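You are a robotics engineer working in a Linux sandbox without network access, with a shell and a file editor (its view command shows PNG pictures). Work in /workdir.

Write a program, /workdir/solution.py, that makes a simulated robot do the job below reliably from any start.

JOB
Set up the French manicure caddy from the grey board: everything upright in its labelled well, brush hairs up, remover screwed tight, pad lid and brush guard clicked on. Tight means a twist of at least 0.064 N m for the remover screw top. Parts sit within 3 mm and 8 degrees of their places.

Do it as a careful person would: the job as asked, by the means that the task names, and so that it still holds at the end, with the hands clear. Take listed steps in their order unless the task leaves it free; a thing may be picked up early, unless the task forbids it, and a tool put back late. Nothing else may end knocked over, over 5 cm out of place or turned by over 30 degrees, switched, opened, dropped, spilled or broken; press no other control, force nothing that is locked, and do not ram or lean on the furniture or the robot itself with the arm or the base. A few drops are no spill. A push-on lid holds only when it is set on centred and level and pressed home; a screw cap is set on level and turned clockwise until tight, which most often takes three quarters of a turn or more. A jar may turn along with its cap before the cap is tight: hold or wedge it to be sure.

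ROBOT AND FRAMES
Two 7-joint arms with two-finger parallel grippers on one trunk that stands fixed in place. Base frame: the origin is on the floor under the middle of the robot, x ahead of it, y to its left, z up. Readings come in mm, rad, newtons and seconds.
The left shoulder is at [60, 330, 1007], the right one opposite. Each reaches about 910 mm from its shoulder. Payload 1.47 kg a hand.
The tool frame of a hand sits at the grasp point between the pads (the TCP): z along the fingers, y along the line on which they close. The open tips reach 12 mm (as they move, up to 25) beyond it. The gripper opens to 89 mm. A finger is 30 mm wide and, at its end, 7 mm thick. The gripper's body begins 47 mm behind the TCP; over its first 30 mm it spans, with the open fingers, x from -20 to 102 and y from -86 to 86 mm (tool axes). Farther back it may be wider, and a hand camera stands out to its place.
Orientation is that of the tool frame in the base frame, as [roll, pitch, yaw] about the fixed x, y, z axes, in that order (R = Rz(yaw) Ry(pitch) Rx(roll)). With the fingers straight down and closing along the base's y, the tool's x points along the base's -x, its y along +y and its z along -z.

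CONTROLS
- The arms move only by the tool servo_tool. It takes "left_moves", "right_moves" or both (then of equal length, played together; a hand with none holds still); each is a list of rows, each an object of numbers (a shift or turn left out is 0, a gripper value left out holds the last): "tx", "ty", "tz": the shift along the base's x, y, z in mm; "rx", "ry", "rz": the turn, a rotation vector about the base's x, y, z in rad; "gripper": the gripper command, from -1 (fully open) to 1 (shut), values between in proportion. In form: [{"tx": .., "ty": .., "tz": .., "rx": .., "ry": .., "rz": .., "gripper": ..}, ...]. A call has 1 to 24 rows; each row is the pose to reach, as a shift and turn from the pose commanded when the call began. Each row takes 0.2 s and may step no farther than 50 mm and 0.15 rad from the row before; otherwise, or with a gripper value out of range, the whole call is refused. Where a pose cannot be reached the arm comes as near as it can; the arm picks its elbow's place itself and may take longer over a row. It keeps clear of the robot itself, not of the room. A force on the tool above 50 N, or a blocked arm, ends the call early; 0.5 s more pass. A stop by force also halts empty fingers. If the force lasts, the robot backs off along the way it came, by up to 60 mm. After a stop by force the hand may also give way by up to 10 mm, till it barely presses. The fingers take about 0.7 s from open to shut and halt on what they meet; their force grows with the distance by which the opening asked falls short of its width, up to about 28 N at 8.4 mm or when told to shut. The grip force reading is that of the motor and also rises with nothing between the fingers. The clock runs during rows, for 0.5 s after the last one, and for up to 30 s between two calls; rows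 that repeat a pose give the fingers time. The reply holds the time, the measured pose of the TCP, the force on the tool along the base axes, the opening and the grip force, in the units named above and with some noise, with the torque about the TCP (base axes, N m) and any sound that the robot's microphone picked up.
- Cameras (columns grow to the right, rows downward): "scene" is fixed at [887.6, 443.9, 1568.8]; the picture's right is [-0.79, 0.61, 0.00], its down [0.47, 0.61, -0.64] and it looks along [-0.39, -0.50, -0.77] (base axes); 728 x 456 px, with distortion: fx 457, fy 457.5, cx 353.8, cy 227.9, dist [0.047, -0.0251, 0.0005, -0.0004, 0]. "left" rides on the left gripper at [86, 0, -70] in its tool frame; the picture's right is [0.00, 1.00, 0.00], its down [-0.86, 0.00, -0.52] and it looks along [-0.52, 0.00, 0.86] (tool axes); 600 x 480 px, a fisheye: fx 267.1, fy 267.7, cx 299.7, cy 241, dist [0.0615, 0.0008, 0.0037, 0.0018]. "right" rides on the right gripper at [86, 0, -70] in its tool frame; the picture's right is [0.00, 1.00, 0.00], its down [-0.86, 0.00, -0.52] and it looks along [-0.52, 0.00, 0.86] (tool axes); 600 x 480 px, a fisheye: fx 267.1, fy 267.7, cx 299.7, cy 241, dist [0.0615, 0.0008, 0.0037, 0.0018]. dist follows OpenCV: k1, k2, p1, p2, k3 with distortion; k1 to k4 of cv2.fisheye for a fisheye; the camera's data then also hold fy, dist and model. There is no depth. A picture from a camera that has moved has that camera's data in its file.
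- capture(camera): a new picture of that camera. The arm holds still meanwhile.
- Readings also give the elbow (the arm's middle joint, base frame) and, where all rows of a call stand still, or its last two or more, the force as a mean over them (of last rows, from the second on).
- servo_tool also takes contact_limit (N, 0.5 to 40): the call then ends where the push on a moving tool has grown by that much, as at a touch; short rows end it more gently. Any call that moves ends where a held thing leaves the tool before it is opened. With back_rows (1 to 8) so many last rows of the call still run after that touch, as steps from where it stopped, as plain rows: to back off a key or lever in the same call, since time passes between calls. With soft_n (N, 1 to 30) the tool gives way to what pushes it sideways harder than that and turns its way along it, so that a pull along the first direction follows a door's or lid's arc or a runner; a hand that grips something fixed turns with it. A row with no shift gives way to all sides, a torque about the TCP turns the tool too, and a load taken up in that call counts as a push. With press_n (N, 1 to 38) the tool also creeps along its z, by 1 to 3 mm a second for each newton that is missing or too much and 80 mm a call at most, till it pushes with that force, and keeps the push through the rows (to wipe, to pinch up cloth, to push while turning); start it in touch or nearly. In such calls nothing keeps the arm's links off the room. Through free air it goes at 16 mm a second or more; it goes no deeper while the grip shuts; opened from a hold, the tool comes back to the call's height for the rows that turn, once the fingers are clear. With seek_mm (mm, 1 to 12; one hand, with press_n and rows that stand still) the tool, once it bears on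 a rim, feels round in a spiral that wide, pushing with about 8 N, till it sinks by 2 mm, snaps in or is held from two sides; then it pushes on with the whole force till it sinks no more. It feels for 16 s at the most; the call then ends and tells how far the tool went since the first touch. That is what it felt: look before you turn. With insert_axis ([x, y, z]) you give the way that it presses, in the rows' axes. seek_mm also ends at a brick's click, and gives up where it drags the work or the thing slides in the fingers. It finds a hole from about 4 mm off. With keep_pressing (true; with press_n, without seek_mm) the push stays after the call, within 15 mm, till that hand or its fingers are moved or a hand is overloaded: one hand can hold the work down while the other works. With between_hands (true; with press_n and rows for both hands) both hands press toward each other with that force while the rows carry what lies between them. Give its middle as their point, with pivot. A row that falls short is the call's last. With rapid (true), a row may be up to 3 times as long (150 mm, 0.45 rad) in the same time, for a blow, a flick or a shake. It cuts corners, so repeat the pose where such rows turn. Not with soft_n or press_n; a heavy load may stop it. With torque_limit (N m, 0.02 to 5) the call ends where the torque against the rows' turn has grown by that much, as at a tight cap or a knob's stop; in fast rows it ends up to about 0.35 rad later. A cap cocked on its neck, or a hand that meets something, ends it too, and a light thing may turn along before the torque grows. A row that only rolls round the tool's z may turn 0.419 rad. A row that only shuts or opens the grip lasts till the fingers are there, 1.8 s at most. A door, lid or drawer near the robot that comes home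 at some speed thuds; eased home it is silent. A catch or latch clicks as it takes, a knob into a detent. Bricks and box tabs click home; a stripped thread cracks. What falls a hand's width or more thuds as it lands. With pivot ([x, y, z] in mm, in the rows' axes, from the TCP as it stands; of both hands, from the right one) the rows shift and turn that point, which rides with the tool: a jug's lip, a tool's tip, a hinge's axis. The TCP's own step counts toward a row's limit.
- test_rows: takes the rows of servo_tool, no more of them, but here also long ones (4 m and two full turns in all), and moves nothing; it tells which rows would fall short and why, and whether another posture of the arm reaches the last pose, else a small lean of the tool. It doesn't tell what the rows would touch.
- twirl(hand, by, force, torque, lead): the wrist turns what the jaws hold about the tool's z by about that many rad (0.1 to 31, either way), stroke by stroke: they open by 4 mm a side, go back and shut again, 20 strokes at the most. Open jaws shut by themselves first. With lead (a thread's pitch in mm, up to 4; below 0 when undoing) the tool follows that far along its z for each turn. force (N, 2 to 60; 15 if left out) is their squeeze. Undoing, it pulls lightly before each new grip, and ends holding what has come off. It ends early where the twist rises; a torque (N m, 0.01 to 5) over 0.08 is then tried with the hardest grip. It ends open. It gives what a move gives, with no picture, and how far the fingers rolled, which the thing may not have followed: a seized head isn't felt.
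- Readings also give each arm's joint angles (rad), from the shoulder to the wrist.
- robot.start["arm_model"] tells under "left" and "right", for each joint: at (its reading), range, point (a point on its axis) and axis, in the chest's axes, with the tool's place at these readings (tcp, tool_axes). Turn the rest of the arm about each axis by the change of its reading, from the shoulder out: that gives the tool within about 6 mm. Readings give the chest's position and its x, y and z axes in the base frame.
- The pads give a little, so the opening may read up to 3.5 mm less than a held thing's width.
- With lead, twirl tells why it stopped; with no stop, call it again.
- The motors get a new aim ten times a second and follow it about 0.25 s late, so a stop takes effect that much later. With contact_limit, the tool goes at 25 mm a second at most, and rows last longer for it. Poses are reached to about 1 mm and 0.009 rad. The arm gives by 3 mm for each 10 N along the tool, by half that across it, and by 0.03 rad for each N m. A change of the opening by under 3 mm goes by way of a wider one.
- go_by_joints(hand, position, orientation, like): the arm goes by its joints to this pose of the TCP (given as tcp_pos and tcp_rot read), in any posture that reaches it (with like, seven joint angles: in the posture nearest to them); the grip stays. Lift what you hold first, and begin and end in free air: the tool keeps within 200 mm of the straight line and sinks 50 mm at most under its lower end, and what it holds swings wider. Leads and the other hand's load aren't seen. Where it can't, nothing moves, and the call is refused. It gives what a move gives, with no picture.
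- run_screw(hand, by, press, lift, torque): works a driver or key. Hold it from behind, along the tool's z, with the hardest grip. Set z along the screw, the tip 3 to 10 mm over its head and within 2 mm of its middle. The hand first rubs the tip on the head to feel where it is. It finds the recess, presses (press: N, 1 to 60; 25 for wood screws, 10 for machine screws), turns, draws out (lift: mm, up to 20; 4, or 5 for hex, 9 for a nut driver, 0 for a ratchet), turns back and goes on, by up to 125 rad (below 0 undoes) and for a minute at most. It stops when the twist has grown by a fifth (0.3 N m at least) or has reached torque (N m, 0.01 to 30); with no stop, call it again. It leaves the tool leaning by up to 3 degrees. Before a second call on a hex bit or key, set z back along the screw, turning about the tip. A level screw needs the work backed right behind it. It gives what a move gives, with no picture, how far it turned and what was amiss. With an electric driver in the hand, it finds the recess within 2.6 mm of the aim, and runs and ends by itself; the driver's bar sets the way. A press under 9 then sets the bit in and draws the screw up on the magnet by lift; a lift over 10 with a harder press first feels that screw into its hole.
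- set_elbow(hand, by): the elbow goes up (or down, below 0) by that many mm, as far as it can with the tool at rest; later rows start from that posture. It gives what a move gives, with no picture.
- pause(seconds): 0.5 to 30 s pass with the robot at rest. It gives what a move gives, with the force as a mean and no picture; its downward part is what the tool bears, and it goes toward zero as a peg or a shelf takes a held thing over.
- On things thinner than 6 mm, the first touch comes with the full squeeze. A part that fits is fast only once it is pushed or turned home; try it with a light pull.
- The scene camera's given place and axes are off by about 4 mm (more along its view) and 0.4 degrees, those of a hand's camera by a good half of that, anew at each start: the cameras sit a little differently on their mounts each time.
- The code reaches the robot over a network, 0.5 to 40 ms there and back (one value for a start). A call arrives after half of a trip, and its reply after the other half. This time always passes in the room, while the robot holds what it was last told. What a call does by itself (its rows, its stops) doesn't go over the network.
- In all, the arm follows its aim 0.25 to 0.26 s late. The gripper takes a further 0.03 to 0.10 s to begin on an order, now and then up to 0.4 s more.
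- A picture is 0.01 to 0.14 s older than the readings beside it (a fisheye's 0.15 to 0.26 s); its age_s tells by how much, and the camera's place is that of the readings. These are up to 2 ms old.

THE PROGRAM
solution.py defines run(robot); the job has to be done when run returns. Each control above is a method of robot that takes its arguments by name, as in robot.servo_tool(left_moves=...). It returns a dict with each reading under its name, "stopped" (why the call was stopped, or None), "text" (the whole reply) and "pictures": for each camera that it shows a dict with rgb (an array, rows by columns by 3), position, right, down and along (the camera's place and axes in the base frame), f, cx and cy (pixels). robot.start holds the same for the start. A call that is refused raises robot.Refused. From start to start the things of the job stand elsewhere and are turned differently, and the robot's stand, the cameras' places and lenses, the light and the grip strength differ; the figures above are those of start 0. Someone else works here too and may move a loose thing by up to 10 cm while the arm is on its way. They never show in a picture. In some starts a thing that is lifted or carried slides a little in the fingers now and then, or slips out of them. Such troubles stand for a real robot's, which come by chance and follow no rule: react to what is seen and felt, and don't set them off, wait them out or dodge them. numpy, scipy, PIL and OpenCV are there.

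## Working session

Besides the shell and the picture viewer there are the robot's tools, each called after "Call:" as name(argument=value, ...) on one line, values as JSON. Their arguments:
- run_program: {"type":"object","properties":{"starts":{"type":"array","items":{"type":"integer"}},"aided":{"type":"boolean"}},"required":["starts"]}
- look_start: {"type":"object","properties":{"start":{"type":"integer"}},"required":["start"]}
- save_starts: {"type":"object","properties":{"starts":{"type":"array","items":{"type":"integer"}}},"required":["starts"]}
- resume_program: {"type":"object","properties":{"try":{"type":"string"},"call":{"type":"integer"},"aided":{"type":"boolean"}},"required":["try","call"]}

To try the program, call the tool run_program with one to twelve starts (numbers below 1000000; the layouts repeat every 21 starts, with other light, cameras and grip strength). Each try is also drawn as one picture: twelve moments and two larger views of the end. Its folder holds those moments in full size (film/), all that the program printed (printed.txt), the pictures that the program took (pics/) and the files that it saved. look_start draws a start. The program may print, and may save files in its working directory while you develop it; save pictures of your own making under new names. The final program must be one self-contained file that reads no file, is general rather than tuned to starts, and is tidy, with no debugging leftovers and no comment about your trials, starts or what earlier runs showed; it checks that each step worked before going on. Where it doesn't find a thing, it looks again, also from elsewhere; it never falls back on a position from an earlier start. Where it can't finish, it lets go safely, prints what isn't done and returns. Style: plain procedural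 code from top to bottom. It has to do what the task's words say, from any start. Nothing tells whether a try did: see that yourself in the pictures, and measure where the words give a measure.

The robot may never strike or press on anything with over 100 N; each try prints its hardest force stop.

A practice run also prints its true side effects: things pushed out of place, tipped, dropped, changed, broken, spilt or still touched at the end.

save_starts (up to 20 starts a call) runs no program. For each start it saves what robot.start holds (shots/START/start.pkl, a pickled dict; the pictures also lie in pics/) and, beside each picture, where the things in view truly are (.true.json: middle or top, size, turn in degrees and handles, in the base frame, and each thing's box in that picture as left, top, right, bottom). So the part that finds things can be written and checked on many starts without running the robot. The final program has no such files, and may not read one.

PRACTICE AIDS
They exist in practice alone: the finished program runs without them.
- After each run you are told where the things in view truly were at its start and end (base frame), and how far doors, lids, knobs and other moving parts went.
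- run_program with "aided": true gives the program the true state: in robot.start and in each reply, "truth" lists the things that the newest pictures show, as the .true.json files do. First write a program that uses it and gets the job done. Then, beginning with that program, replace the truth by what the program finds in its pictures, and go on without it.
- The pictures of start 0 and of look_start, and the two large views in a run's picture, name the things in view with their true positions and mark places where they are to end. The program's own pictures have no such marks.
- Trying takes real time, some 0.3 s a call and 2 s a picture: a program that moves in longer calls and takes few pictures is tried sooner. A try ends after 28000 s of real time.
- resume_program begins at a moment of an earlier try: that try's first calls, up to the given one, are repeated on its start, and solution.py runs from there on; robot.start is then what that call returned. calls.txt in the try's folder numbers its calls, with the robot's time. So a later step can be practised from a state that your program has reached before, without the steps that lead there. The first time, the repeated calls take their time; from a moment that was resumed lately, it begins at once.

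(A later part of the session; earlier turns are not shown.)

Call:
run_program(starts=[42,43,45,46,48,49,50,51], aided=true)

```text
start 42: the program ran to its end; ended at 693 s after 474 calls; force stops 0; side effects: none; picture: runs/013_start42/film.png
truly, at the start (base frame, mm): new white polish middle [690.0, 203.0, 800.0], turned -123.0 degrees; new top coat middle [606.0, 250.0, 794.0], turned -9.0 degrees; new base coat middle [686.0, 280.0, 794.0], turned -71.0 degrees; new pink polish middle [596.0, 78.0, 800.0], turned -43.0 degrees; new remover middle [641.0, -278.0, 815.0], turned 103.0 degrees; dip cup middle [543.0, 275.0, 773.0], turned 31.0 degrees; pad tub middle [660.0, -432.0, 790.0], turned -23.0 degrees; filbert brush middle [519.0, 95.0, 781.0], turned 2.0 degrees; remover screw top middle [548.0, -226.0, 775.0], turned -17.0 degrees; pad tub lid middle [498.0, -35.0, 778.0], turned -176.0 degrees; brush guard middle [551.0, 89.0, 789.0], turned 72.0 degrees; grey work board middle [600.0, -100.0, 771.0], turned -90.0 degrees; caddy block middle [647.0, -100.0, 781.0], turned -90.0 degrees
truly, at the end (base frame, mm): new white polish middle [691.0, -133.0, 814.0], turned -146.0 degrees; new top coat middle [691.0, -199.0, 814.0], turned -39.0 degrees; new base coat middle [691.0, -1.0, 814.0], turned -91.0 degrees; new pink polish middle [691.0, -67.0, 814.0], turned -53.0 degrees; new remover middle [621.0, 0.0, 829.0], turned 79.0 degrees; dip cup middle [621.0, -68.0, 800.0], turned -10.0 degrees; pad tub middle [624.0, -193.0, 806.0], turned 47.0 degrees; filbert brush middle [622.0, -125.0, 849.0], turned -32.0 degrees; remover screw top middle [621.0, 0.0, 873.0], turned -41.0 degrees; pad tub lid middle [624.0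, -193.0, 836.0], turned -175.0 degrees; brush guard middle [623.0, -125.0, 912.0], turned 48.0 degrees
truly, parts that move: clean-up brush bristles turns from -65 (shut) to 65 (open) degrees: 0 at the start, 0 to 0 on the way, 0 at the end; sanding bit turns from 0 (shut) to 360 (open) degrees: -0 at the start, -0 to -0 on the way, -0 at the end; electric nail file switch turns from -12 (shut) to 12 (open) degrees: -12 at the start, -12 to -12 on the way, -12 at the end
The caddy is set up.
real 927 cpu 52 robot 693 mem 324

start 43: the program ran to its end; ended at 1019 s after 741 calls; force stops 0; side effects: none; picture: runs/013_start43/film.png
truly, at the start (base frame, mm): new white polish middle [463.0, 343.0, 800.0], turned 113.0 degrees; new top coat middle [381.0, 162.0, 800.0], turned 33.0 degrees; new base coat middle [521.0, 282.0, 800.0], turned 94.0 degrees; new pink polish middle [526.0, 462.0, 794.0], turned -70.0 degrees; new remover middle [505.0, -121.0, 815.0], turned 162.0 degrees; dip cup middle [467.0, 416.0, 779.0], turned 24.0 degrees; pad tub middle [388.0, -94.0, 792.0], turned 58.0 degrees; filbert brush middle [420.0, 295.0, 781.0], turned 2.0 degrees; remover screw top middle [382.0, 91.0, 775.0], turned 159.0 degrees; pad tub lid middle [548.0, -298.0, 772.0], turned -143.0 degrees; brush guard middle [493.0, -65.0, 789.0], turned 172.0 degrees; caddy block middle [547.0, 100.0, 781.0], turned -90.0 degrees; grey work board middle [500.0, 100.0, 771.0], turned -90.0 degrees; practice nail with the gold peg middle [695.0, 237.0, 784.0], turned -85.0 degrees; practice nail with the black peg middle [695.0, 281.0, 784.0], turned -85.0 degrees; practice nail with the white peg middle [695.0, 325.0, 784.0], turned -90.0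 degrees
truly, at the end (base frame, mm): new white polish middle [590.0, 68.0, 814.0], turned 83.0 degrees; new top coat middle [591.0, 0.0, 814.0], turned 33.0 degrees; new base coat middle [591.0, 198.0, 814.0], turned 94.0 degrees; new pink polish middle [591.0, 133.0, 814.0], turned -108.0 degrees; new remover middle [521.0, 200.0, 829.0], turned 177.0 degrees; dip cup middle [521.0, 134.0, 800.0], turned -37.0 degrees; pad tub middle [522.0, 7.0, 806.0], turned 77.0 degrees; filbert brush middle [590.0, 115.0, 799.0], turned 91.0 degrees; remover screw top middle [521.0, 200.0, 873.0], turned 154.0 degrees; pad tub lid middle [548.0, -298.0, 772.0], turned -143.0 degrees; brush guard middle [493.0, -65.0, 789.0], turned 172.0 degrees; emery board middle [652.0, -330.0, 766.0], turned -89.0 degrees; practice nail with the green peg middle [695.0, 413.0, 784.0], turned -97.0 degrees; emery board middle [677.0, -333.0, 766.0], turned -91.0 degrees; practice nail with the blue peg middle [695.0, 369.0, 784.0], turned -93.0 degrees; grey work board middle [500.0, 100.0, 771.0], turned -90.0 degrees
truly, parts that move: left table drawer slides from 0 (shut) to 300 (open) mm: 0 at the start, 0 to 0 on the way, 0 at the end; right table drawer slides from 0 (shut) to 300 (open) mm: 0 at the start, 0 to 0 on the way, 0 at the end; clean-up brush bristles turns from -65 (shut) to 65 (open) degrees: 0 at the start, 0 to 0 on the way, 0 at the end; sanding bit turns from 0 (shut) to 360 (open) degrees: -0 at the start, -0 to -0 on the way, -0 at the end; electric nail file switch turns from -12 (shut) to 12 (open) degrees: -12 at the start, -12 to -12 on the way, -12 at the end
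Not done: pad lid, pad tub, brush, brush guard
real 1450 cpu 158 robot 1019 mem 610

start 45: the program ran to its end; ended at 695 s after 472 calls; force stops 0; side effects: none; picture: runs/013_start45/film.png
truly, at the start (base frame, mm): new white polish middle [451.0, 339.0, 794.0], turned 16.0 degrees; new top coat middle [401.0, -6.0, 800.0], turned -105.0 degrees; new base coat middle [365.0, -149.0, 794.0], turned 87.0 degrees; new pink polish middle [540.0, 136.0, 800.0], turned -174.0 degrees; new remover middle [395.0, -296.0, 815.0], turned 56.0 degrees; dip cup middle [387.0, -76.0, 779.0], turned -126.0 degrees; pad tub middle [551.0, -249.0, 792.0], turned 84.0 degrees; filbert brush middle [420.0, 145.0, 781.0], turned 2.0 degrees; remover screw top middle [421.0, -171.0, 775.0], turned 113.0 degrees; pad tub lid middle [582.0, -337.0, 778.0], turned -175.0 degrees; brush guard middle [388.0, 95.0, 789.0], turned -99.0 degrees; caddy block middle [547.0, -50.0, 781.0], turned -90.0 degrees; grey work board middle [500.0, -50.0, 771.0], turned -90.0 degrees; practice nail with the white peg middle [695.0, 175.0, 784.0], turned -90.0 degrees; practice nail with the black peg middle [695.0, 131.0, 784.0], turned -85.0 degrees; practice nail with the blue peg middle [695.0, 219.0, 784.0], turned -93.0 degrees
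truly, at the end (base frame, mm): new white polish middle [591.0, -84.0, 814.0], turned -24.0 degrees; new top coat middle [591.0, -149.0, 814.0], turned -120.0 degrees; new base coat middle [590.0, 49.0, 814.0], turned 97.0 degrees; new pink polish middle [591.0, -18.0, 814.0], turned 176.0 degrees; new remover middle [522.0, 50.0, 829.0], turned 83.0 degrees; dip cup middle [522.0, -17.0, 800.0], turned -122.0 degrees; pad tub middle [524.0, -143.0, 806.0], turned 94.0 degrees; filbert brush middle [521.0, -76.0, 848.0], turned -32.0 degrees; remover screw top middle [522.0, 50.0, 873.0], turned 130.0 degrees; pad tub lid middle [524.0, -143.0, 836.0], turned -135.0 degrees; brush guard middle [521.0, -76.0, 912.0], turned -123.0 degrees; emery board middle [652.0, -480.0, 766.0], turned -89.0 degrees; emery board middle [677.0, -483.0, 766.0], turned -91.0 degrees
truly, parts that move: sanding bit turns from 0 (shut) to 360 (open) degrees: -0 at the start, -0 to -0 on the way, -0 at the end; left table drawer slides from 0 (shut) to 300 (open) mm: 0 at the start, 0 to 0 on the way, 0 at the end; electric nail file switch turns from -12 (shut) to 12 (open) degrees: -12 at the start, -12 to -12 on the way, -12 at the end; right table drawer slides from 0 (shut) to 300 (open) mm: 0 at the start, 0 to 0 on the way, 0 at the end; clean-up brush bristles turns from -65 (shut) to 65 (open) degrees: 0 at the start, 0 to 0 on the way, 0 at the end
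The caddy is set up.
real 943 cpu 44 robot 695 mem 330

start 46: the program ran to its end; ended at 771 s after 503 calls; force stops 0; side effects: none; picture: runs/013_start46/film.png
truly, at the start (base frame, mm): new white polish middle [640.0, 297.0, 800.0], turned 37.0 degrees; new top coat middle [712.0, 337.0, 800.0], turned 99.0 degrees; new base coat middle [661.0, 450.0, 794.0], turned 123.0 degrees; new pink polish middle [546.0, 127.0, 800.0], turned 97.0 degrees; new remover middle [668.0, -108.0, 815.0], turned 38.0 degrees; dip cup middle [519.0, 277.0, 776.0], turned -142.0 degrees; pad tub middle [593.0, -169.0, 792.0], turned -90.0 degrees; filbert brush middle [570.0, 295.0, 781.0], turned 2.0 degrees; remover screw top middle [720.0, -208.0, 775.0], turned 51.0 degrees; pad tub lid middle [651.0, -287.0, 772.0], turned 99.0 degrees; brush guard middle [649.0, -197.0, 789.0], turned -26.0 degrees; grey work board middle [650.0, 100.0, 771.0], turned -90.0 degrees
truly, at the end (base frame, mm): new white polish middle [740.0, 66.0, 814.0], turned 17.0 degrees; new top coat middle [739.0, 1.0, 814.0], turned 74.0 degrees; new base coat middle [739.0, 198.0, 814.0], turned 103.0 degrees; new pink polish middle [740.0, 132.0, 814.0], turned 97.0 degrees; new remover middle [672.0, 200.0, 829.0], turned 38.0 degrees; dip cup middle [672.0, 133.0, 800.0], turned 167.0 degrees; pad tub middle [673.0, 7.0, 806.0], turned -86.0 degrees; filbert brush middle [671.0, 75.0, 848.0], turned -11.0 degrees; remover screw top middle [672.0, 200.0, 873.0], turned 60.0 degrees; pad tub lid middle [673.0, 7.0, 836.0], turned 139.0 degrees; brush guard middle [671.0, 75.0, 912.0], turned -4.0 degrees
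truly, parts that move: clean-up brush bristles turns from -65 (shut) to 65 (open) degrees: 0 at the start, 0 to 0 on the way, 0 at the end; right table drawer slides from 0 (shut) to 300 (open) mm: 0 at the start, 0 to 0 on the way, 0 at the end; sanding bit turns from 0 (shut) to 360 (open) degrees: -0 at the start, -0 to -0 on the way, -0 at the end; electric nail file switch turns from -12 (shut) to 12 (open) degrees: -12 at the start, -12 to -12 on the way, -12 at the end
The caddy is set up.
real 1100 cpu 49 robot 771 mem 327

start 48: the program ran to its end; ended at 959 s after 674 calls; force stops 0; side effects: none; picture: runs/013_start48/film.png
truly, at the start (base frame, mm): new white polish middle [571.0, 401.0, 794.0], turned -120.0 degrees; new top coat middle [600.0, 217.0, 800.0], turned 102.0 degrees; new base coat middle [547.0, 223.0, 800.0], turned 141.0 degrees; new pink polish middle [546.0, 375.0, 774.0], turned 3.0 degrees; new remover middle [440.0, -122.0, 815.0], turned 10.0 degrees; dip cup middle [423.0, 144.0, 777.0], turned -11.0 degrees; pad tub middle [629.0, -277.0, 792.0], turned 142.0 degrees; filbert brush middle [470.0, 195.0, 781.0], turned 2.0 degrees; remover screw top middle [626.0, -180.0, 775.0], turned -127.0 degrees; pad tub lid middle [613.0, -395.0, 772.0], turned 116.0 degrees; brush guard middle [502.0, 168.0, 789.0], turned -128.0 degrees; grey work board middle [550.0, 0.0, 771.0], turned -90.0 degrees; caddy block middle [597.0, 0.0, 781.0], turned -90.0 degrees; clean-up brush middle [742.0, -94.0, 764.0], turned 58.0 degrees; practice nail with the white peg middle [745.0, 225.0, 784.0], turned -90.0 degrees; practice nail with the blue peg middle [745.0, 269.0, 784.0], turned -93.0 degrees
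truly, at the end (base frame, mm): new white polish middle [641.0, -33.0, 814.0], turned -161.0 degrees; new top coat middle [640.0, -100.0, 814.0], turned 62.0 degrees; new base coat middle [641.0, 99.0, 814.0], turned 131.0 degrees; new pink polish middle [640.0, 34.0, 814.0], turned -88.0 degrees; new remover middle [571.0, 100.0, 829.0], turned 27.0 degrees; dip cup middle [571.0, 32.0, 800.0], turned -60.0 degrees; pad tub middle [573.0, -92.0, 806.0], turned 155.0 degrees; filbert brush middle [570.0, -25.0, 849.0], turned -31.0 degrees; remover screw top middle [571.0, 100.0, 873.0], turned -42.0 degrees; pad tub lid middle [573.0, -92.0, 836.0], turned 171.0 degrees; brush guard middle [569.0, -25.0, 912.0], turned -145.0 degrees
truly, parts that move: clean-up brush bristles turns from -65 (shut) to 65 (open) degrees: 0 at the start, 0 to 0 on the way, 0 at the end; sanding bit turns from 0 (shut) to 360 (open) degrees: -0 at the start, -0 to -0 on the way, -0 at the end; electric nail file switch turns from -12 (shut) to 12 (open) degrees: -12 at the start, -12 to -12 on the way, -12 at the end
The caddy is set up.
real 1329 cpu 88 robot 959 mem 599

start 49: the program ran to its end; ended at 818 s after 565 calls; force stops 0; side effects: none; picture: runs/013_start49/film.png
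truly, at the start (base frame, mm): new white polish middle [648.0, 306.0, 800.0], turned -79.0 degrees; new top coat middle [592.0, 505.0, 794.0], turned 53.0 degrees; new base coat middle [503.0, 146.0, 800.0], turned 120.0 degrees; new pink polish middle [565.0, 467.0, 774.0], turned 38.0 degrees; new remover middle [673.0, -121.0, 815.0], turned 83.0 degrees; dip cup middle [466.0, 258.0, 773.0], turned -92.0 degrees; pad tub middle [631.0, -205.0, 792.0], turned 31.0 degrees; filbert brush middle [520.0, 295.0, 781.0], turned 2.0 degrees; remover screw top middle [501.0, -22.0, 775.0], turned -179.0 degrees; pad tub lid middle [513.0, -163.0, 778.0], turned 119.0 degrees; brush guard middle [690.0, -192.0, 789.0], turned 104.0 degrees; grey work board middle [600.0, 100.0, 771.0], turned -90.0 degrees; caddy block middle [647.0, 100.0, 781.0], turned -90.0 degrees
truly, at the end (base frame, mm): new white polish middle [690.0, 68.0, 814.0], turned -98.0 degrees; new top coat middle [690.0, 0.0, 814.0], turned 4.0 degrees; new base coat middle [690.0, 199.0, 814.0], turned 130.0 degrees; new pink polish middle [690.0, 132.0, 814.0], turned -23.0 degrees; new remover middle [621.0, 200.0, 829.0], turned 78.0 degrees; dip cup middle [621.0, 132.0, 800.0], turned -131.0 degrees; pad tub middle [624.0, 7.0, 806.0], turned 50.0 degrees; filbert brush middle [621.0, 75.0, 848.0], turned -11.0 degrees; remover screw top middle [621.0, 200.0, 873.0], turned -165.0 degrees; pad tub lid middle [624.0, 7.0, 836.0], turned 139.0 degrees; brush guard middle [621.0, 74.0, 912.0], turned 135.0 degrees
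truly, parts that move: clean-up brush bristles turns from -65 (shut) to 65 (open) degrees: 0 at the start, 0 to 0 on the way, 0 at the end; sanding bit turns from 0 (shut) to 360 (open) degrees: -0 at the start, -0 to -0 on the way, -0 at the end; electric nail file switch turns from -12 (shut) to 12 (open) degrees: -12 at the start, -12 to -12 on the way, -12 at the end
The caddy is set up.
real 1108 cpu 69 robot 818 mem 330

start 50: the program ran to its end; ended at 1130 s after 820 calls; force stops 0; side effects: pressed on the robot itself with the arm or base; picture: runs/013_start50/film.png
truly, at the start (base frame, mm): new white polish middle [331.0, 295.0, 800.0], turned 63.0 degrees; new top coat middle [389.0, 417.0, 800.0], turned 14.0 degrees; new base coat middle [532.0, 467.0, 794.0], turned 8.0 degrees; new pink polish middle [547.0, 379.0, 800.0], turned -94.0 degrees; new remover middle [542.0, -301.0, 781.0], turned 2.0 degrees; dip cup middle [382.0, -85.0, 779.0], turned -47.0 degrees; pad tub middle [410.0, -241.0, 789.0], turned -4.0 degrees; filbert brush middle [370.0, 295.0, 781.0], turned 2.0 degrees; remover screw top middle [318.0, 229.0, 772.0], turned 96.0 degrees; pad tub lid middle [366.0, -156.0, 778.0], turned -165.0 degrees; brush guard middle [423.0, 285.0, 789.0], turned 127.0 degrees; practice nail with the blue peg middle [645.0, 369.0, 784.0], turned -93.0 degrees; practice nail with the green peg middle [645.0, 413.0, 784.0], turned -97.0 degrees; practice nail with the white peg middle [645.0, 325.0, 784.0], turned -90.0 degrees; practice nail with the black peg middle [645.0, 281.0, 784.0], turned -85.0 degrees; steel nail plate middle [645.0, 325.0, 762.0], turned -90.0 degrees
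truly, at the end (base frame, mm): new white polish middle [540.0, 66.0, 814.0], turned 43.0 degrees; new top coat middle [539.0, 1.0, 814.0], turned -25.0 degrees; new base coat middle [541.0, 199.0, 814.0], turned -32.0 degrees; new pink polish middle [541.0, 133.0, 814.0], turned -123.0 degrees; new remover middle [471.0, 200.0, 829.0], turned 26.0 degrees; dip cup middle [471.0, 133.0, 800.0], turned -29.0 degrees; pad tub middle [473.0, 7.0, 806.0], turned -4.0 degrees; filbert brush middle [471.0, 75.0, 848.0], turned -31.0 degrees; remover screw top middle [471.0, 200.0, 873.0], turned 59.0 degrees; pad tub lid middle [473.0, 7.0, 836.0], turned -155.0 degrees; brush guard middle [471.0, 74.0, 912.0], turned 108.0 degrees; emery board middle [602.0, -330.0, 766.0], turned -89.0 degrees; practice nail with the green peg middle [645.0, 413.0, 784.0], turned -97.0 degrees; practice nail with the blue peg middle [645.0, 369.0, 784.0], turned -93.0 degrees; emery board middle [627.0, -333.0, 766.0], turned -91.0 degrees; practice nail with the white peg middle [645.0, 325.0, 784.0], turned -90.0 degrees
truly, parts that move: clean-up brush bristles turns from -65 (shut) to 65 (open) degrees: 0 at the start, 0 to 0 on the way, 0 at the end; sanding bit turns from 0 (shut) to 360 (open) degrees: -0 at the start, -0 to -0 on the way, -0 at the end; electric nail file switch turns from -12 (shut) to 12 (open) degrees: -12 at the start, -12 to -12 on the way, -12 at the end
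The caddy is set up.
real 1647 cpu 114 robot 1130 mem 600

start 51: the program ran to its end; ended at 669 s after 459 calls; force stops 0; side effects: none; picture: runs/013_start51/film.png
truly, at the start (base frame, mm): new white polish middle [591.0, 424.0, 774.0], turned 139.0 degrees; new top coat middle [441.0, 119.0, 800.0], turned -115.0 degrees; new base coat middle [576.0, 323.0, 800.0], turned 149.0 degrees; new pink polish middle [554.0, 446.0, 794.0], turned -134.0 degrees; new remover middle [411.0, -63.0, 815.0], turned 107.0 degrees; dip cup middle [367.0, 212.0, 776.0], turned 92.0 degrees; pad tub middle [556.0, -144.0, 792.0], turned -23.0 degrees; filbert brush middle [420.0, 245.0, 781.0], turned 2.0 degrees; remover screw top middle [462.0, -132.0, 775.0], turned 43.0 degrees; pad tub lid middle [416.0, -253.0, 778.0], turned 74.0 degrees; brush guard middle [510.0, 231.0, 789.0], turned 65.0 degrees; caddy block middle [547.0, 50.0, 781.0], turned -90.0 degrees; grey work board middle [500.0, 50.0, 771.0], turned -90.0 degrees; clean-up brush middle [692.0, -44.0, 764.0], turned 58.0 degrees; cotton pad middle [738.0, 11.0, 761.0], its own corners [[717.0, 32.0, 761.0], [717.0, -9.0, 761.0], [758.0, -9.0, 761.0], [758.0, 32.0, 761.0]], 100% lying open; clean-up brush bristles middle [739.0, 30.0, 766.0], turned to 0.0 degrees (shut -65.0, open 65.0)
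truly, at the end (base frame, mm): new white polish middle [427.0, -60.0, 800.0], turned 139.0 degrees; new top coat middle [590.0, -49.0, 814.0], turned -135.0 degrees; new base coat middle [591.0, 149.0, 814.0], turned 129.0 degrees; new pink polish middle [591.0, 82.0, 814.0], turned -164.0 degrees; new remover middle [521.0, 151.0, 829.0], turned 121.0 degrees; dip cup middle [521.0, 83.0, 800.0], turned 42.0 degrees; pad tub middle [523.0, -43.0, 806.0], turned -13.0 degrees; filbert brush middle [521.0, 25.0, 848.0], turned -22.0 degrees; remover screw top middle [521.0, 151.0, 873.0], turned 58.0 degrees; pad tub lid middle [523.0, -43.0, 836.0], turned 105.0 degrees; brush guard middle [510.0, 231.0, 789.0], turned 65.0 degrees; grey work board middle [500.0, 50.0, 771.0], turned -90.0 degrees; caddy block middle [547.0, 50.0, 781.0], turned -90.0 degrees; clean-up brush middle [692.0, -44.0, 764.0], turned 58.0 degrees; cotton pad middle [738.0, 11.0, 761.0], its own corners [[717.0, 32.0, 761.0], [717.0, -9.0, 761.0], [758.0, -9.0, 761.0], [758.0, 32.0, 761.0]], 100% lying open; clean-up brush bristles middle [739.0, 30.0, 766.0], turned to 0.0 degrees (shut -65.0, open 65.0)
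truly, parts that move: clean-up brush bristles turns from -65 (shut) to 65 (open) degrees: 0 at the start, 0 to 0 on the way, 0 at the end; right table drawer slides from 0 (shut) to 300 (open) mm: 0 at the start, 0 to 0 on the way, 0 at the end; left table drawer slides from 0 (shut) to 300 (open) mm: 0 at the start, 0 to 0 on the way, 0 at the end; sanding bit turns from 0 (shut) to 360 (open) degrees: -0 at the start, -0 to -0 on the way, -0 at the end; electric nail file switch turns from -12 (shut) to 12 (open) degrees: -12 at the start, -12 to -12 on the way, -12 at the end
^^^^^^^^^
  File "/workdir/runs/013_start51/prog_used.py", line 803, in play
    reply = call("servo_tool", **{hand + "_moves": rows}, **options)
  File "/workdir/dev/wrap.py", line 15, in call
    r=call0(control,**k); R=S.reply
  File "/workdir/runs/013_start51/prog_used.py", line 755, in call
    reply = getattr(S.robot, control)(**arguments)
           ~~~~~~~~~~~~^^
Refused: row 1 steps farther than a row can; nothing moved

Refused: row 1 steps farther than a row can; nothing moved
real 825 cpu 62 robot 668 mem 324
```

```bash
cd /workdir; cat > dev/ev.sh <<'EOF'
#!/bin/bash
# notable events of runs
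for r in "$@"; do echo "=== $r"; grep -v "^#\|^    \(examine\|in_hand\|watch True\|measure_hold\|lower\|first_reach\)\|hand, to its place\|: sure 0.[4-9]\|^stroke\|^  File\|^    [a-z ^~]*[(=^~]" $r/log.txt | tail -n +2 | cut -c1-190; grep "out of reach\|blocked\|thud\|crack\|go_by" $r/log.txt | cut -c1-60,120-330 | head -${N:-5}; done
EOF
chmod +x dev/ev.sh; dev/ev.sh runs/013_start*
```

```text
=== runs/013_start42
pad tub: sure 0.36, off [ 0.4 -0.1 -0.5], tilt 0.6
brush: sure 0.17, off [ 1.3  0.1 -0.8], tilt 0.7
pad lid: sure 0.35, off [ 1.4 -1.  -0.6], tilt 0.8
The caddy is set up.
real 927 cpu 52 robot 693 mem 324
=== runs/013_start43
pad tub: sure 0.06, off [ 0.6 -0.6 -0.7], tilt 0.8
the pad tub is not where it was put
    search pad tub 0.43 [523.   6. 804.] [0.01 0.01 1.  ]
    search pad tub 0.35 [523.   6. 805.] [0.01 0.   1.  ]
    search pad tub 0.38 [522.   6. 804.] [0.02 0.02 1.  ]
    search pad tub 0.34 [522.   6. 804.] [ 0.03 -0.    1.  ]
brush: sure 0.02, off [-0.5 -0.5 -0.6], tilt 0.5
the brush is not where it was put
    search brush 0.43 [591. 114. 799.] [ 1.    0.   -0.01]
    search brush 0.56 [590. 114. 799.] [ 1.    0.01 -0.02]
pad tub: sure 0.07, off [ 0.6 -1.  -0.6], tilt 1.4
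the pad tub is not where it was put
    search pad tub 0.36 [523.   6. 805.] [0.   0.01 1.  ]
    search pad tub 0.29
    search pad tub 0.29
    search pad tub 0.25
    search pad tub 0.34 [523.   6. 805.] [0.   0.02 1.  ]
    search pad tub 0.34 [523.   6. 805.] [0.01 0.01 1.  ]
    search pad tub 0.31 [522.   6. 804.] [-0.01  0.03  1.  ]
    search pad tub 0.29
Not done: pad lid, pad tub, brush, brush guard
real 1450 cpu 158 robot 1019 mem 610
=== runs/013_start45
remover: sure 0.27, off [-1.   0.2 -1.2], tilt 0.8
pad tub: sure 0.37, off [ 0.5 -0.1 -1. ], tilt 0.4
brush: sure 0.26, off [ 0.6 -0.4 -0.3], tilt 0.2
pad lid: sure 0.31, off [ 0.7  0.1 -0.3], tilt 0.8
The caddy is set up.
real 943 cpu 44 robot 695 mem 330
=== runs/013_start46
pad tub: sure 0.38, off [ 0.7 -0.2 -0.8], tilt 0.7
brush: sure 0.27, off [ 0.3 -0.2 -0.1], tilt 0.3
screw top: right hand, to a free spot
The caddy is set up.
real 1100 cpu 49 robot 771 mem 327
=== runs/013_start48
the left arm was stopped: stopped in row 9 (left hand): the held thing left the tool; the commanded pose is now the measured one
    search top coat 0.65 [608. 184. 801.] [-0.01  0.02  1.  ]
the fingers did not hold the pink polish
    search pink polish 0.67 [522. 440. 774.] [-0.98 -0.22  0.02]
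pink polish: left hand, to a free spot
pink polish: sure 0.02, off [0.4 1.  0.5], tilt 1.5
the pink polish is not where it was put
    search pink polish 0.77 [472. -31. 800.] [-0.  0.  1.]
screw top: sure 0.08, off [-0.3  0.8 -0.6], tilt 0.6
the screw top is not where it was put
    search screw top 0.34 [570. 100. 872.] [-0.02  0.01  1.  ]
    search screw top 0.37 [571. 100. 872.] [-0.01  0.01  1.  ]
    search screw top 0.28
    search screw top 0.33 [570. 100. 872.] [-0.01 -0.01  1.  ]
pad lid: sure 0.28, off [ 0.6  0.1 -0.3], tilt 0.9
The caddy is set up.
real 1329 cpu 88 robot 959 mem 599
#259 t391 l carry_out>carry_over>travel n20 p[463.3, 3.5, 85ch, approached as far as the arm can: row 18 (row 18: joint 5, 7 at its end (1 is at the shoulder); short by 15.0 mm and 0.105 rad) [-0.321, 0.325, 0.927, 2.587, 3.06, 0.93, -3.058]
#265 t399 l carry_out>lower>creep>move n12 p[464.5, -1.8, 85left hand out of reach, approached as far as the arm can: row 3 (row 3: joint 5, 7 at its end (1 is at the shoulder); short by 6.0 mm and 0.035 rad) [-0.127, 0.307, 0.749, 2.58, 3.054, 0.977, -3.051]
#266 t400 l carry_out>lower>creep>move n11 p[465.2, -6.1, 84left hand out of reach, approached as far as the arm can: row 3 (row 3: joint 5, 7 at its end (1 is at the shoulder); short by 6.0 mm and 0.035 rad) [0.063, 0.305, 0.572, 2.574, 3.06, 1.026, -3.06]
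#267 t401 l carry_out>lower>creep>move n10 p[465.1, -9.8, 84left hand out of reach, approached as far as the arm can: row 3 (row 3: joint 5, 7 at its end (1 is at the shoulder); short by 6.0 mm and 0.035 rad) [0.241, 0.307, 0.412, 2.569, 3.065, 1.056, -3.061]
=== runs/013_start49
remover: sure 0.18, off [-2.   0.8  0.7], tilt 1.3
not where it was: remover
    search remover 0.70 [612. 196. 834.] [-0.24 -0.1   0.97]
brush: sure 0.29, off [-0.7 -0.1 -0. ], tilt 0.4
screw top: sure 0.33, off [ 0.6 -0.6 -0.3], tilt 0.5
pad lid: sure 0.34, off [ 0.6 -0.   0.1], tilt 0.6
The caddy is set up.
real 1108 cpu 69 robot 818 mem 330
=== runs/013_start50
not where it was: brush guard
    search brush guard 0.71 [423. 285. 789.] [0.   0.01 1.  ]
not where it was: brush guard
    search brush guard 0.73 [423. 285. 789.] [0.01 0.02 1.  ]
pad tub: sure 0.05, off [-0.4  0.5  0.2], tilt 0.6
the pad tub is not where it was put
    search pad tub 0.35 [473.   7. 805.] [0.01 0.04 1.  ]
    search pad tub 0.42 [632. 362. 795.] [-0.92  0.   -0.39]
    search pad tub 0.32 [473.   7. 805.] [0.01 0.02 1.  ]
    search pad tub 0.31 [473.   8. 805.] [ 0.   -0.04  1.  ]
the remover did not go in
    search remover 0.70 [591. 351. 781.] [-0.2   0.98 -0.02]
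pad tub: sure 0.06, off [ 0.6 -0.  -0.2], tilt 1.2
the pad tub is not where it was put
    search pad tub 0.52 [473.   8. 805.] [0.   0.02 1.  ]
the remover did not go in
    search remover 0.73 [378. -20. 815.] [-0.   -0.01  1.  ]
brush: sure 0.20, off [-0.5 -0.1  0.3], tilt 0.2
screw top: sure 0.37, off [ 0.7  0.7 -0.9], tilt 0.8
pad lid: sure 0.35, off [0.1 0.5 0.2], tilt 0.7
The caddy is set up.
real 1647 cpu 114 robot 1130 mem 600
#434 t574 r carry_out>carry_over>travel n10 p[462.8, 169.6,  reach, approached as far as the arm can: row 10 (row 10: joint 5 at its end (1 is at the shoulder); short by 19.0 mm and 0.07 rad) [2.211, 1.361, -1.375, 2.164, 3.056, 0.773, -1.684]
#439 t582 r carry_out>fit_in>move n4 p[462.2, 170.5, 903.5] hand out of reach, approached as far as the arm can: row 1 (row 1: joint 5 at its end (1 is at the shoulder); short by 7.0 mm and 0.017 rad) [2.231, 1.452, -1.395, 2.164, 3.061, 0.775, -1.6]
#443 t584 r carry_out>fit_in>lower>creep>move n9 p[461.7, 17': 5} right hand out of reach, approached as far as the arm can: row 1 (row 1: the arm would meet the robot's body; short by 3.0 mm and 0.0 rad) [2.232, 1.45, -1.395, 2.161, 3.061, 0.771, -1.6]
#444 t585 r carry_out>fit_in>lower>creep>move n10 p[461.8, 1t': 5} right hand out of reach, approached as far as the arm can: row 1 (row 1: the arm would meet the robot's body; short by 4.0 mm and 0.0 rad) [2.232, 1.45, -1.395, 2.161, 3.061, 0.771, -1.6]
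#445 t586 r carry_out>fit_in>lower>creep>move n16 p[461.7, 1it': 5} right hand out of reach, approached as far as the arm can: row 1 (row 1: the arm would meet the robot's body; short by 4.0 mm and 0.0 rad) [2.232, 1.45, -1.395, 2.161, 3.061, 0.771, -1.6]
=== runs/013_start51
pad tub: sure 0.06, off [ 0.8  0.8 -0.6], tilt 0.9
the pad tub is not where it was put
    search pad tub 0.63 [523. -43. 805.] [0.01 0.01 1.  ]
brush: sure 0.15, off [-0.6 -0.4 -0.3], tilt 0.3
screw top: sure 0.36, off [-1.2  1.1  0. ], tilt 2.8
pad lid: sure 0.35, off [ 0.3  0.2 -0. ], tilt 0.4
white polish: left hand, to a free spot
Traceback (most recent call last):
Refused: row 1 steps farther than a row can; nothing moved
real 825 cpu 62 robot 668 mem 324
#458 t668 l carry_out>park>travel n22 p[413.9, -43.2, 919.0]pproached as far as the arm can: row 2 (row 2: joint 5, 7 at its end (1 is at the shoulder); short by 17.0 mm and 0.0 rad) [2.255, 0.024, -1.475, 2.646, 3.021, 0.915, -3.056]
```

```bash
cd /workdir && ls && ls runs | tail -20 && wc -l src/*.py && cat src/10_base.py src/20_view.py
```

```text
dev
mont.py
pics
prog.py
runs
shots
solution.py
src
start0
truth_all.txt
tt.py
010_start1
010_start2
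011_start21
011_start22
011_start23
011_start25
011_start26
011_start27
011_start28
011_start29
012_start23
012_start26
013_start42
013_start43
013_start45
013_start46
013_start48
013_start49
013_start50
013_start51
  173 src/10_base.py
  110 src/20_view.py
   86 src/30_caddy.py
  126 src/40_parts.py
  202 src/50_find.py
  245 src/60_move.py
  128 src/70_plan.py
  170 src/80_look.py
  303 src/90_job.py
 1543 total
"""Sets up the French manicure caddy with two arms and their hand cameras.

Lengths are in mm, angles in rad. Every part is a solid of revolution; its place is
(foot, axis): the middle of its underside and the direction from there to its top.
"""
from functools import cache
from itertools import product
from types import SimpleNamespace

import cv2
import numpy as np
from scipy import ndimage
from scipy.spatial import cKDTree
from scipy.spatial.transform import Rotation

UP = np.array([0.0, 0.0, 1.0])
HANDS = ("left", "right")
SIDE = {"left": 1, "right": -1}
OTHER = {"left": "right", "right": "left"}
SHOULDER = {"left": np.array([60.0, 330.0, 1007.0]), "right": np.array([60.0, -330.0, 1007.0])}
FINGERS_DOWN = np.diag([1.0, -1.0, -1.0])
CAMERA_AT = np.array([86.0, 0.0, -70.0])
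CAMERA_AXES = np.array([[0, 1, 0], [-0.8562, 0, -0.5166], [-0.5166, 0, 0.8562]]).T
FULLY_OPEN = 89.0
MAP_LOW, MAP_HIGH, MAP_STEP = np.array([100.0, -800.0]), np.array([1100.0, 800.0]), 2.0
MARGINS = (2, 4, 8, 12)

# The caddy's frame has its origin in the middle of the top face, x away from the robot.
CADDY_HALF = np.array([67.8, 134.6])
BOARD_MIDDLE, BOARD_HALF = np.array([-47.0, 0.0]), np.array([120.0, 320.0])
BOARD_Z, TABLE_Z = -30.0, -36.0
WORK_LOW, WORK_HIGH = np.array([-205.0, -520.0, -33.0]), np.array([110.0, 520.0, 60.0])

# The board's brush rests and peg: x, y, half sizes and top.
FIXTURES = [(-128, 251.5, 11, 4, -14), (-128, 166.5, 11, 4, -14), (-122, 0, 4, 4, -18)]

# Wells: x, y, depth, outer radius of the printed ring.
WELLS = {
    "base coat": (43.0, 99.0, 16.0, 18.6),
    "pink polish": (43.0, 33.0, 16.0, 18.6),
    "white polish": (43.0, -33.0, 16.0, 18.6),
    "top coat": (43.0, -99.0, 16.0, 18.6),
    "remover": (-26.0, 100.0, 16.0, 25.0),
    "dip cup": (-26.0, 33.0, 8.5, 18.15),
    "brush": (-26.0, -25.0, 24.0, 7.5),
    "pad tub": (-24.0, -93.0, 16.0, 32.0),
}

# Closures: what they go on, their foot's height on it, and how far above that they first touch.
CLOSURES = {"screw top": ("remover", 84.0, 6.0), "pad lid": ("pad tub", 44.0, 1.5), "brush guard": ("brush", 117.0, 1.5)}
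TIGHT, THREAD_PITCH = 0.064, 3.0

# The parts are set up stage by stage, the far row of wells first.
STAGES = [("base coat", "pink polish", "white polish", "top coat"), ("remover", "dip cup", "pad tub"),
          ("brush",), ("screw top",), ("pad lid",), ("brush guard",)]

# Where each part is gripped: the height above its foot, and its width there.
GRIPS = {"base coat": (54, 17), "pink polish": (54, 17), "white polish": (54, 17), "top coat": (54, 17),
         "remover": (62, 42), "dip cup": (24, 32), "pad tub": (42, 56), "brush": (75, 7),
         "screw top": (15, 26), "pad lid": (24.5, 15), "brush guard": (35, 12)}


def polish_profile(fill, cap):
    return [(5, 0, fill), (5, 13.1, fill), (30, 13, fill), (35.7, 8.9, cap), (69, 7, cap), (69, 0, None)]


# Outlines from foot to top: height, radius, and the colour from there to the next corner.
PROFILES = {
    "remover": [(0, 0, "sky"), (0, 19.3, "sky"), (3.5, 21, "label"), (69, 21, "sky"), (77.5, 17.4, "sky"),
                (85, 8.8, "sky"), (97.7, 8.9, None), (97.7, 0, None)],
    "pad lid": [(0, 0, "mint"), (0, 28.9, "mint"), (11.5, 28.9, "mint"), (11.5, 7.5, "mint"),
                (23.5, 7.5, "mint"), (23.5, 0, None)],
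    "pad tub": [(0, 0, "white"), (0, 26.5, "white"), (2.2, 28, "white"), (43, 28, "white"),
                (44.3, 27, "white"), (51.6, 26, "white"), (51.6, 0, None)],
    "pink polish": polish_profile("rose", "magenta"),
    "top coat": polish_profile("lilac", "black"),
    "base coat": polish_profile("cream", "ochre"),
    "white polish": polish_profile("white", "white"),
    "brush": [(0, 0, "black"), (0, 3.4, "black"), (111.5, 3.5, "gold"), (113.5, 3.6, "gold"), (115, 4.9, "gold"),
              (117, 3.3, "gold"), (141, 2.7, "black"), (148, 2, "black"), (153, 0, None)],
    "screw top": [(0, 0, None), (0, 13, "teal"), (17.3, 12.9, "teal"), (17.3, 0, None)],
    "dip cup": [(0.5, 0, "frost"), (0.5, 13.1, "frost"), (25.2, 16, "frost"), (25.2, 0, None)],
    "brush guard": [(0, 0, None), (0, 6, "gold"), (46, 5.7, "gold"), (46, 0, None)],
}

# Colours: means and spreads of brightness, redness and blueness, the board being zero.
COLOURS = {
    "black": ((-1.35, 0.10, -0.12), (0.45, 0.15, 0.14)),
    "cream": ((0.00, 0.16, -0.23), (0.38, 0.055, 0.075)),
    "frost": ((0.23, 0.03, -0.05), (0.16, 0.035, 0.035)),
    "gold": ((-0.30, 0.25, -0.56), (0.40, 0.08, 0.17)),
    "lilac": ((0.10, 0.06, 0.00), (0.38, 0.05, 0.04)),
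    "magenta": ((0.00, 0.83, 0.20), (0.32, 0.20, 0.08)),
    "mint": ((0.25, -0.24, -0.12), (0.30, 0.07, 0.04)),
    "ochre": ((-0.10, 0.35, -0.57), (0.30, 0.065, 0.13)),
    "rose": ((0.03, 0.40, -0.04), (0.40, 0.10, 0.055)),
    "sky": ((0.12, -0.19, -0.02), (0.33, 0.06, 0.035)),
    "teal": ((-0.30, -0.70, 0.02), (0.45, 0.23, 0.06)),
    "white": ((0.35, 0.05, -0.065), (0.33, 0.04, 0.04)),
}
MIXED = {"label": ("sky", "sky", "white", "teal")}
HUE_LOW, HUE_STEP, HUE_BINS = np.array([-2.0, -1.2, -1.0]), np.array([0.14, 0.03, 0.03]), (21, 84, 48)

# The height of the point on each part's axis by whose colour it is first sought.
TELLTALE = {"remover": (60, "sky"), "pad lid": (8, "mint"), "pad tub": (35, "white"),
            "pink polish": (52, "magenta"), "top coat": (22, "lilac"), "base coat": (22, "cream"),
            "white polish": (26, "white"), "brush": (128, "gold"), "screw top": (9, "teal"),
            "dip cup": (13, "frost"), "brush guard": (25, "gold")}

S = SimpleNamespace()


class Trouble(Exception):
    """A step did not work."""


# ---------------------------------------------------------------- geometry

def unit(v):
    return v / np.maximum(np.linalg.norm(v, axis=-1, keepdims=True), 1e-9)


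def turn(vector):
    return Rotation.from_rotvec(vector).as_matrix()


def wrap(angle):
    return (angle + np.pi) % (2 * np.pi) - np.pi


def heading(angle):
    return np.stack([np.cos(angle), np.sin(angle), np.zeros_like(angle)], -1)


def grid(*ranges):
    return np.stack(np.meshgrid(*ranges, indexing="ij"), -1)


def from_caddy(points, caddy=None):
    caddy = S.caddy if caddy is None else caddy
    return np.asarray(points, float) @ turn(caddy[3] * UP).T + caddy[:3]


def to_caddy(points):
    return (points - S.caddy[:3]) @ turn(S.caddy[3] * UP)


def finger_reach(width):
    """How far the fingertips stand beyond the TCP at this opening."""
    return np.sqrt(55.0 ** 2 - (35.46 - (FULLY_OPEN - width) / 2) ** 2) - 30.0


def gripper_boxes(width):
    """The gripper as boxes (x, y and z ranges) in the tool frame; the camera comes last."""
    tip, half = finger_reach(width), width / 2
    boxes = []
    for x, inner, outer, back, front in [(15, half, half + 7.5, tip - 9, tip),
                                         (15, half, half + 14, tip - 40, tip - 9),
                                         (15, half + 4, half + 30, tip - 62, tip - 40),
                                         (18, 15, max(half + 38, 60), -80, tip - 62)]:
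        boxes += [(-x, x, inner, outer, back, front), (-x, x, -outer, -inner, back, front)]
    return boxes + [(-22, 22, -52, 52, -110, -49), (-36, 36, -55, 55, -160, -105),
                    (-62, -20, -18, 18, -120, -76), (-46, 46, -46, 46, -290, -150),
                    (20, 102, -14, 14, -120, -72), (68, 102, -20, 20, -95, -47)]


def box_points(box, spacing):
    """Points on the faces of a box."""
    ranges = [np.linspace(a, b, int(np.ceil((b - a) / spacing)) + 1) for a, b in np.reshape(box, (3, 2))]
    points = grid(*ranges)
    on_face = np.ones(points.shape[:3], bool)
    on_face[1:-1, 1:-1, 1:-1] = False
    return points[on_face]


# ---------------------------------------------------------------- pictures

def mount_camera(view, error):
    """Sets the camera's place from the tool's pose and the error of its mount."""
    position, rotation = view.tool
    view.eye = position + rotation @ (CAMERA_AT + error[:3])
    view.axes = rotation @ turn(error[3:] / 1000) @ CAMERA_AXES


def project(view, points):
    """Fisheye projection of points in the base frame to pixels."""
    local = (points - view.eye) @ view.axes
    radius = np.hypot(local[..., 0], local[..., 1]) + 1e-9
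    angle = np.arctan2(radius, local[..., 2])
    square, k = angle * angle, view.dist
    scale = angle * (1 + square * (k[0] + square * (k[1] + square * (k[2] + square * k[3])))) / radius
    return local[..., :2] * scale[..., None] * view.focal + view.centre


def sample(image, pixels):
    """Interpolated values of an image at pixels of any shape; zero outside of it."""
    flat = pixels.reshape(-1, 2).astype(np.float32)
    padded = np.resize(flat, (len(flat) // 1024 + 1, 1024, 2)) if len(flat) else np.zeros((1, 1024, 2), np.float32)
    values = np.float32(cv2.remap(image, padded, None, cv2.INTER_LINEAR))
    return values.reshape((-1,) + image.shape[2:])[:len(flat)].reshape(pixels.shape[:-1] + image.shape[2:])


def make_view(picture, hand, tools, widths):
    """A picture with its camera and a mask of the pixels that no gripper hides."""
    view = SimpleNamespace(hand=hand, tool=tools[hand], image=np.ascontiguousarray(picture["rgb"], np.uint8),
                           focal=np.array([picture["f"], picture["fy"]]), dist=picture["dist"],
                           centre=np.array([picture["cx"], picture["cy"]]))
    mount_camera(view, S.mount[hand])
    rows, columns = np.indices(view.image.shape[:2])
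    free = (np.hypot(columns - view.centre[0], rows - view.centre[1]) < 1.2 * view.focal[0]).astype(np.uint8)
    free[:3], free[-3:], free[:, :3], free[:, -3:] = 0, 0, 0, 0
    for side in HANDS:
        position, rotation = tools[side]
        for box in gripper_boxes(widths[side])[:9 if side == hand else None]:
            points = position + box_points(box, 25) @ rotation.T
            points = points[unit(points - view.eye) @ view.axes[:, 2] > 0]
            if len(points) > 2:
                cv2.fillConvexPoly(free, cv2.convexHull(np.int32(project(view, points))), 0)
    view.free = cv2.erode(free, np.ones((5, 5), np.uint8))
    return view


def shows(view, points):
    """Which points are in a view's picture, and not behind a gripper."""
    return sample(view.free, project(view, points)) > 0


def find_edges(view, points, tangents, outward, reach, known=None):
    """Looks across a modelled outline for edges, within reach pixels of it.

    With known, only edges count where the picture turns away from that colour on the way
    outward. Returns the edges' pixels, the outline's normals and the edges' contrast.
    """
    pixels = project(view, points)
    along = unit(project(view, points + 0.2 * tangents) - pixels)
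    normal = along[:, ::-1] * [1, -1]
    normal *= np.sign(((project(view, points + 0.2 * outward) - pixels) * normal).sum(1) + 1e-12)[:, None]
    steps = np.arange(-reach - 1, reach + 1.01, 0.5)
    across = pixels[:, None] + normal[:, None] * steps[:, None]
    colours = sum(sample(view.image, across + shift * along[:, None]) for shift in (-1, 0, 1)) / 3
    if known is None:
        slope = np.linalg.norm(colours[:, 2:] - colours[:, :-2], axis=2)
    else:
        apart = np.linalg.norm(colours - known, axis=2)
        slope = apart[:, 2:] - apart[:, :-2]
    slope = slope / (np.linalg.norm(colours[:, 1:-1], axis=2).mean(1, keepdims=True) + 60)
    before, here, after = slope[:, :-2], slope[:, 1:-1], slope[:, 2:]
    steps = steps[2:-2]
    merit = np.where((here >= before) & (here > after) & (here > 0), here, 0)
    best = np.argmax(np.sqrt(merit) * np.exp(-0.7 * (steps / reach) ** 2), axis=1)
    index = np.arange(len(points)), best
    bend = np.maximum(2 * here[index] - before[index] - after[index], 1e-6)
    offset = steps[best] + np.clip(0.25 * (after[index] - before[index]) / bend, -0.25, 0.25)
    found = pixels + normal * offset[:, None]
    return found, normal, merit[index] * sample(view.free, found)


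def fit_edges(start, spread, observe, reaches):
    """Fits parameters so that an outline lies on the pictures' edges.

    observe(x, reach) gives a function from parameters to pixels, and what find_edges gives.
    spread tells how far each parameter is expected to lie from start. Returns the
    parameters and the share of the outline that lies on an edge.
    """
    x, support = np.array(start, float), 0.0
    stiffness = 1 / np.square(spread)
    nudges = np.diag(np.minimum(spread, 1) * 1e-3)
    for reach in reaches:
        predict, found, normal, contrast = observe(x, reach)
        if len(found) < 8:
            return x, 0.0
        pixels = predict(x)
        miss = ((pixels - found) * normal).sum(1)
        slopes = np.stack([((predict(x + n) - pixels) * normal).sum(1) / n.sum() for n in nudges], 1)
        trust = np.clip(contrast / 0.04, 0, 1) ** 2
        step = np.zeros_like(x)
        for scale in (0.6, 0.35, 0.2, 0.2):
            weight = trust / (1 + ((miss + slopes @ step) / (scale * reach)) ** 2) ** 2
            weighted = slopes.T * weight
            step = -np.linalg.solve(weighted @ slopes + np.diag(stiffness), weighted @ miss + stiffness * (x - start))
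        x = x + step
        support = np.mean(trust * np.exp(-((miss + slopes @ step) / 0.9) ** 2))
    return x, support
```

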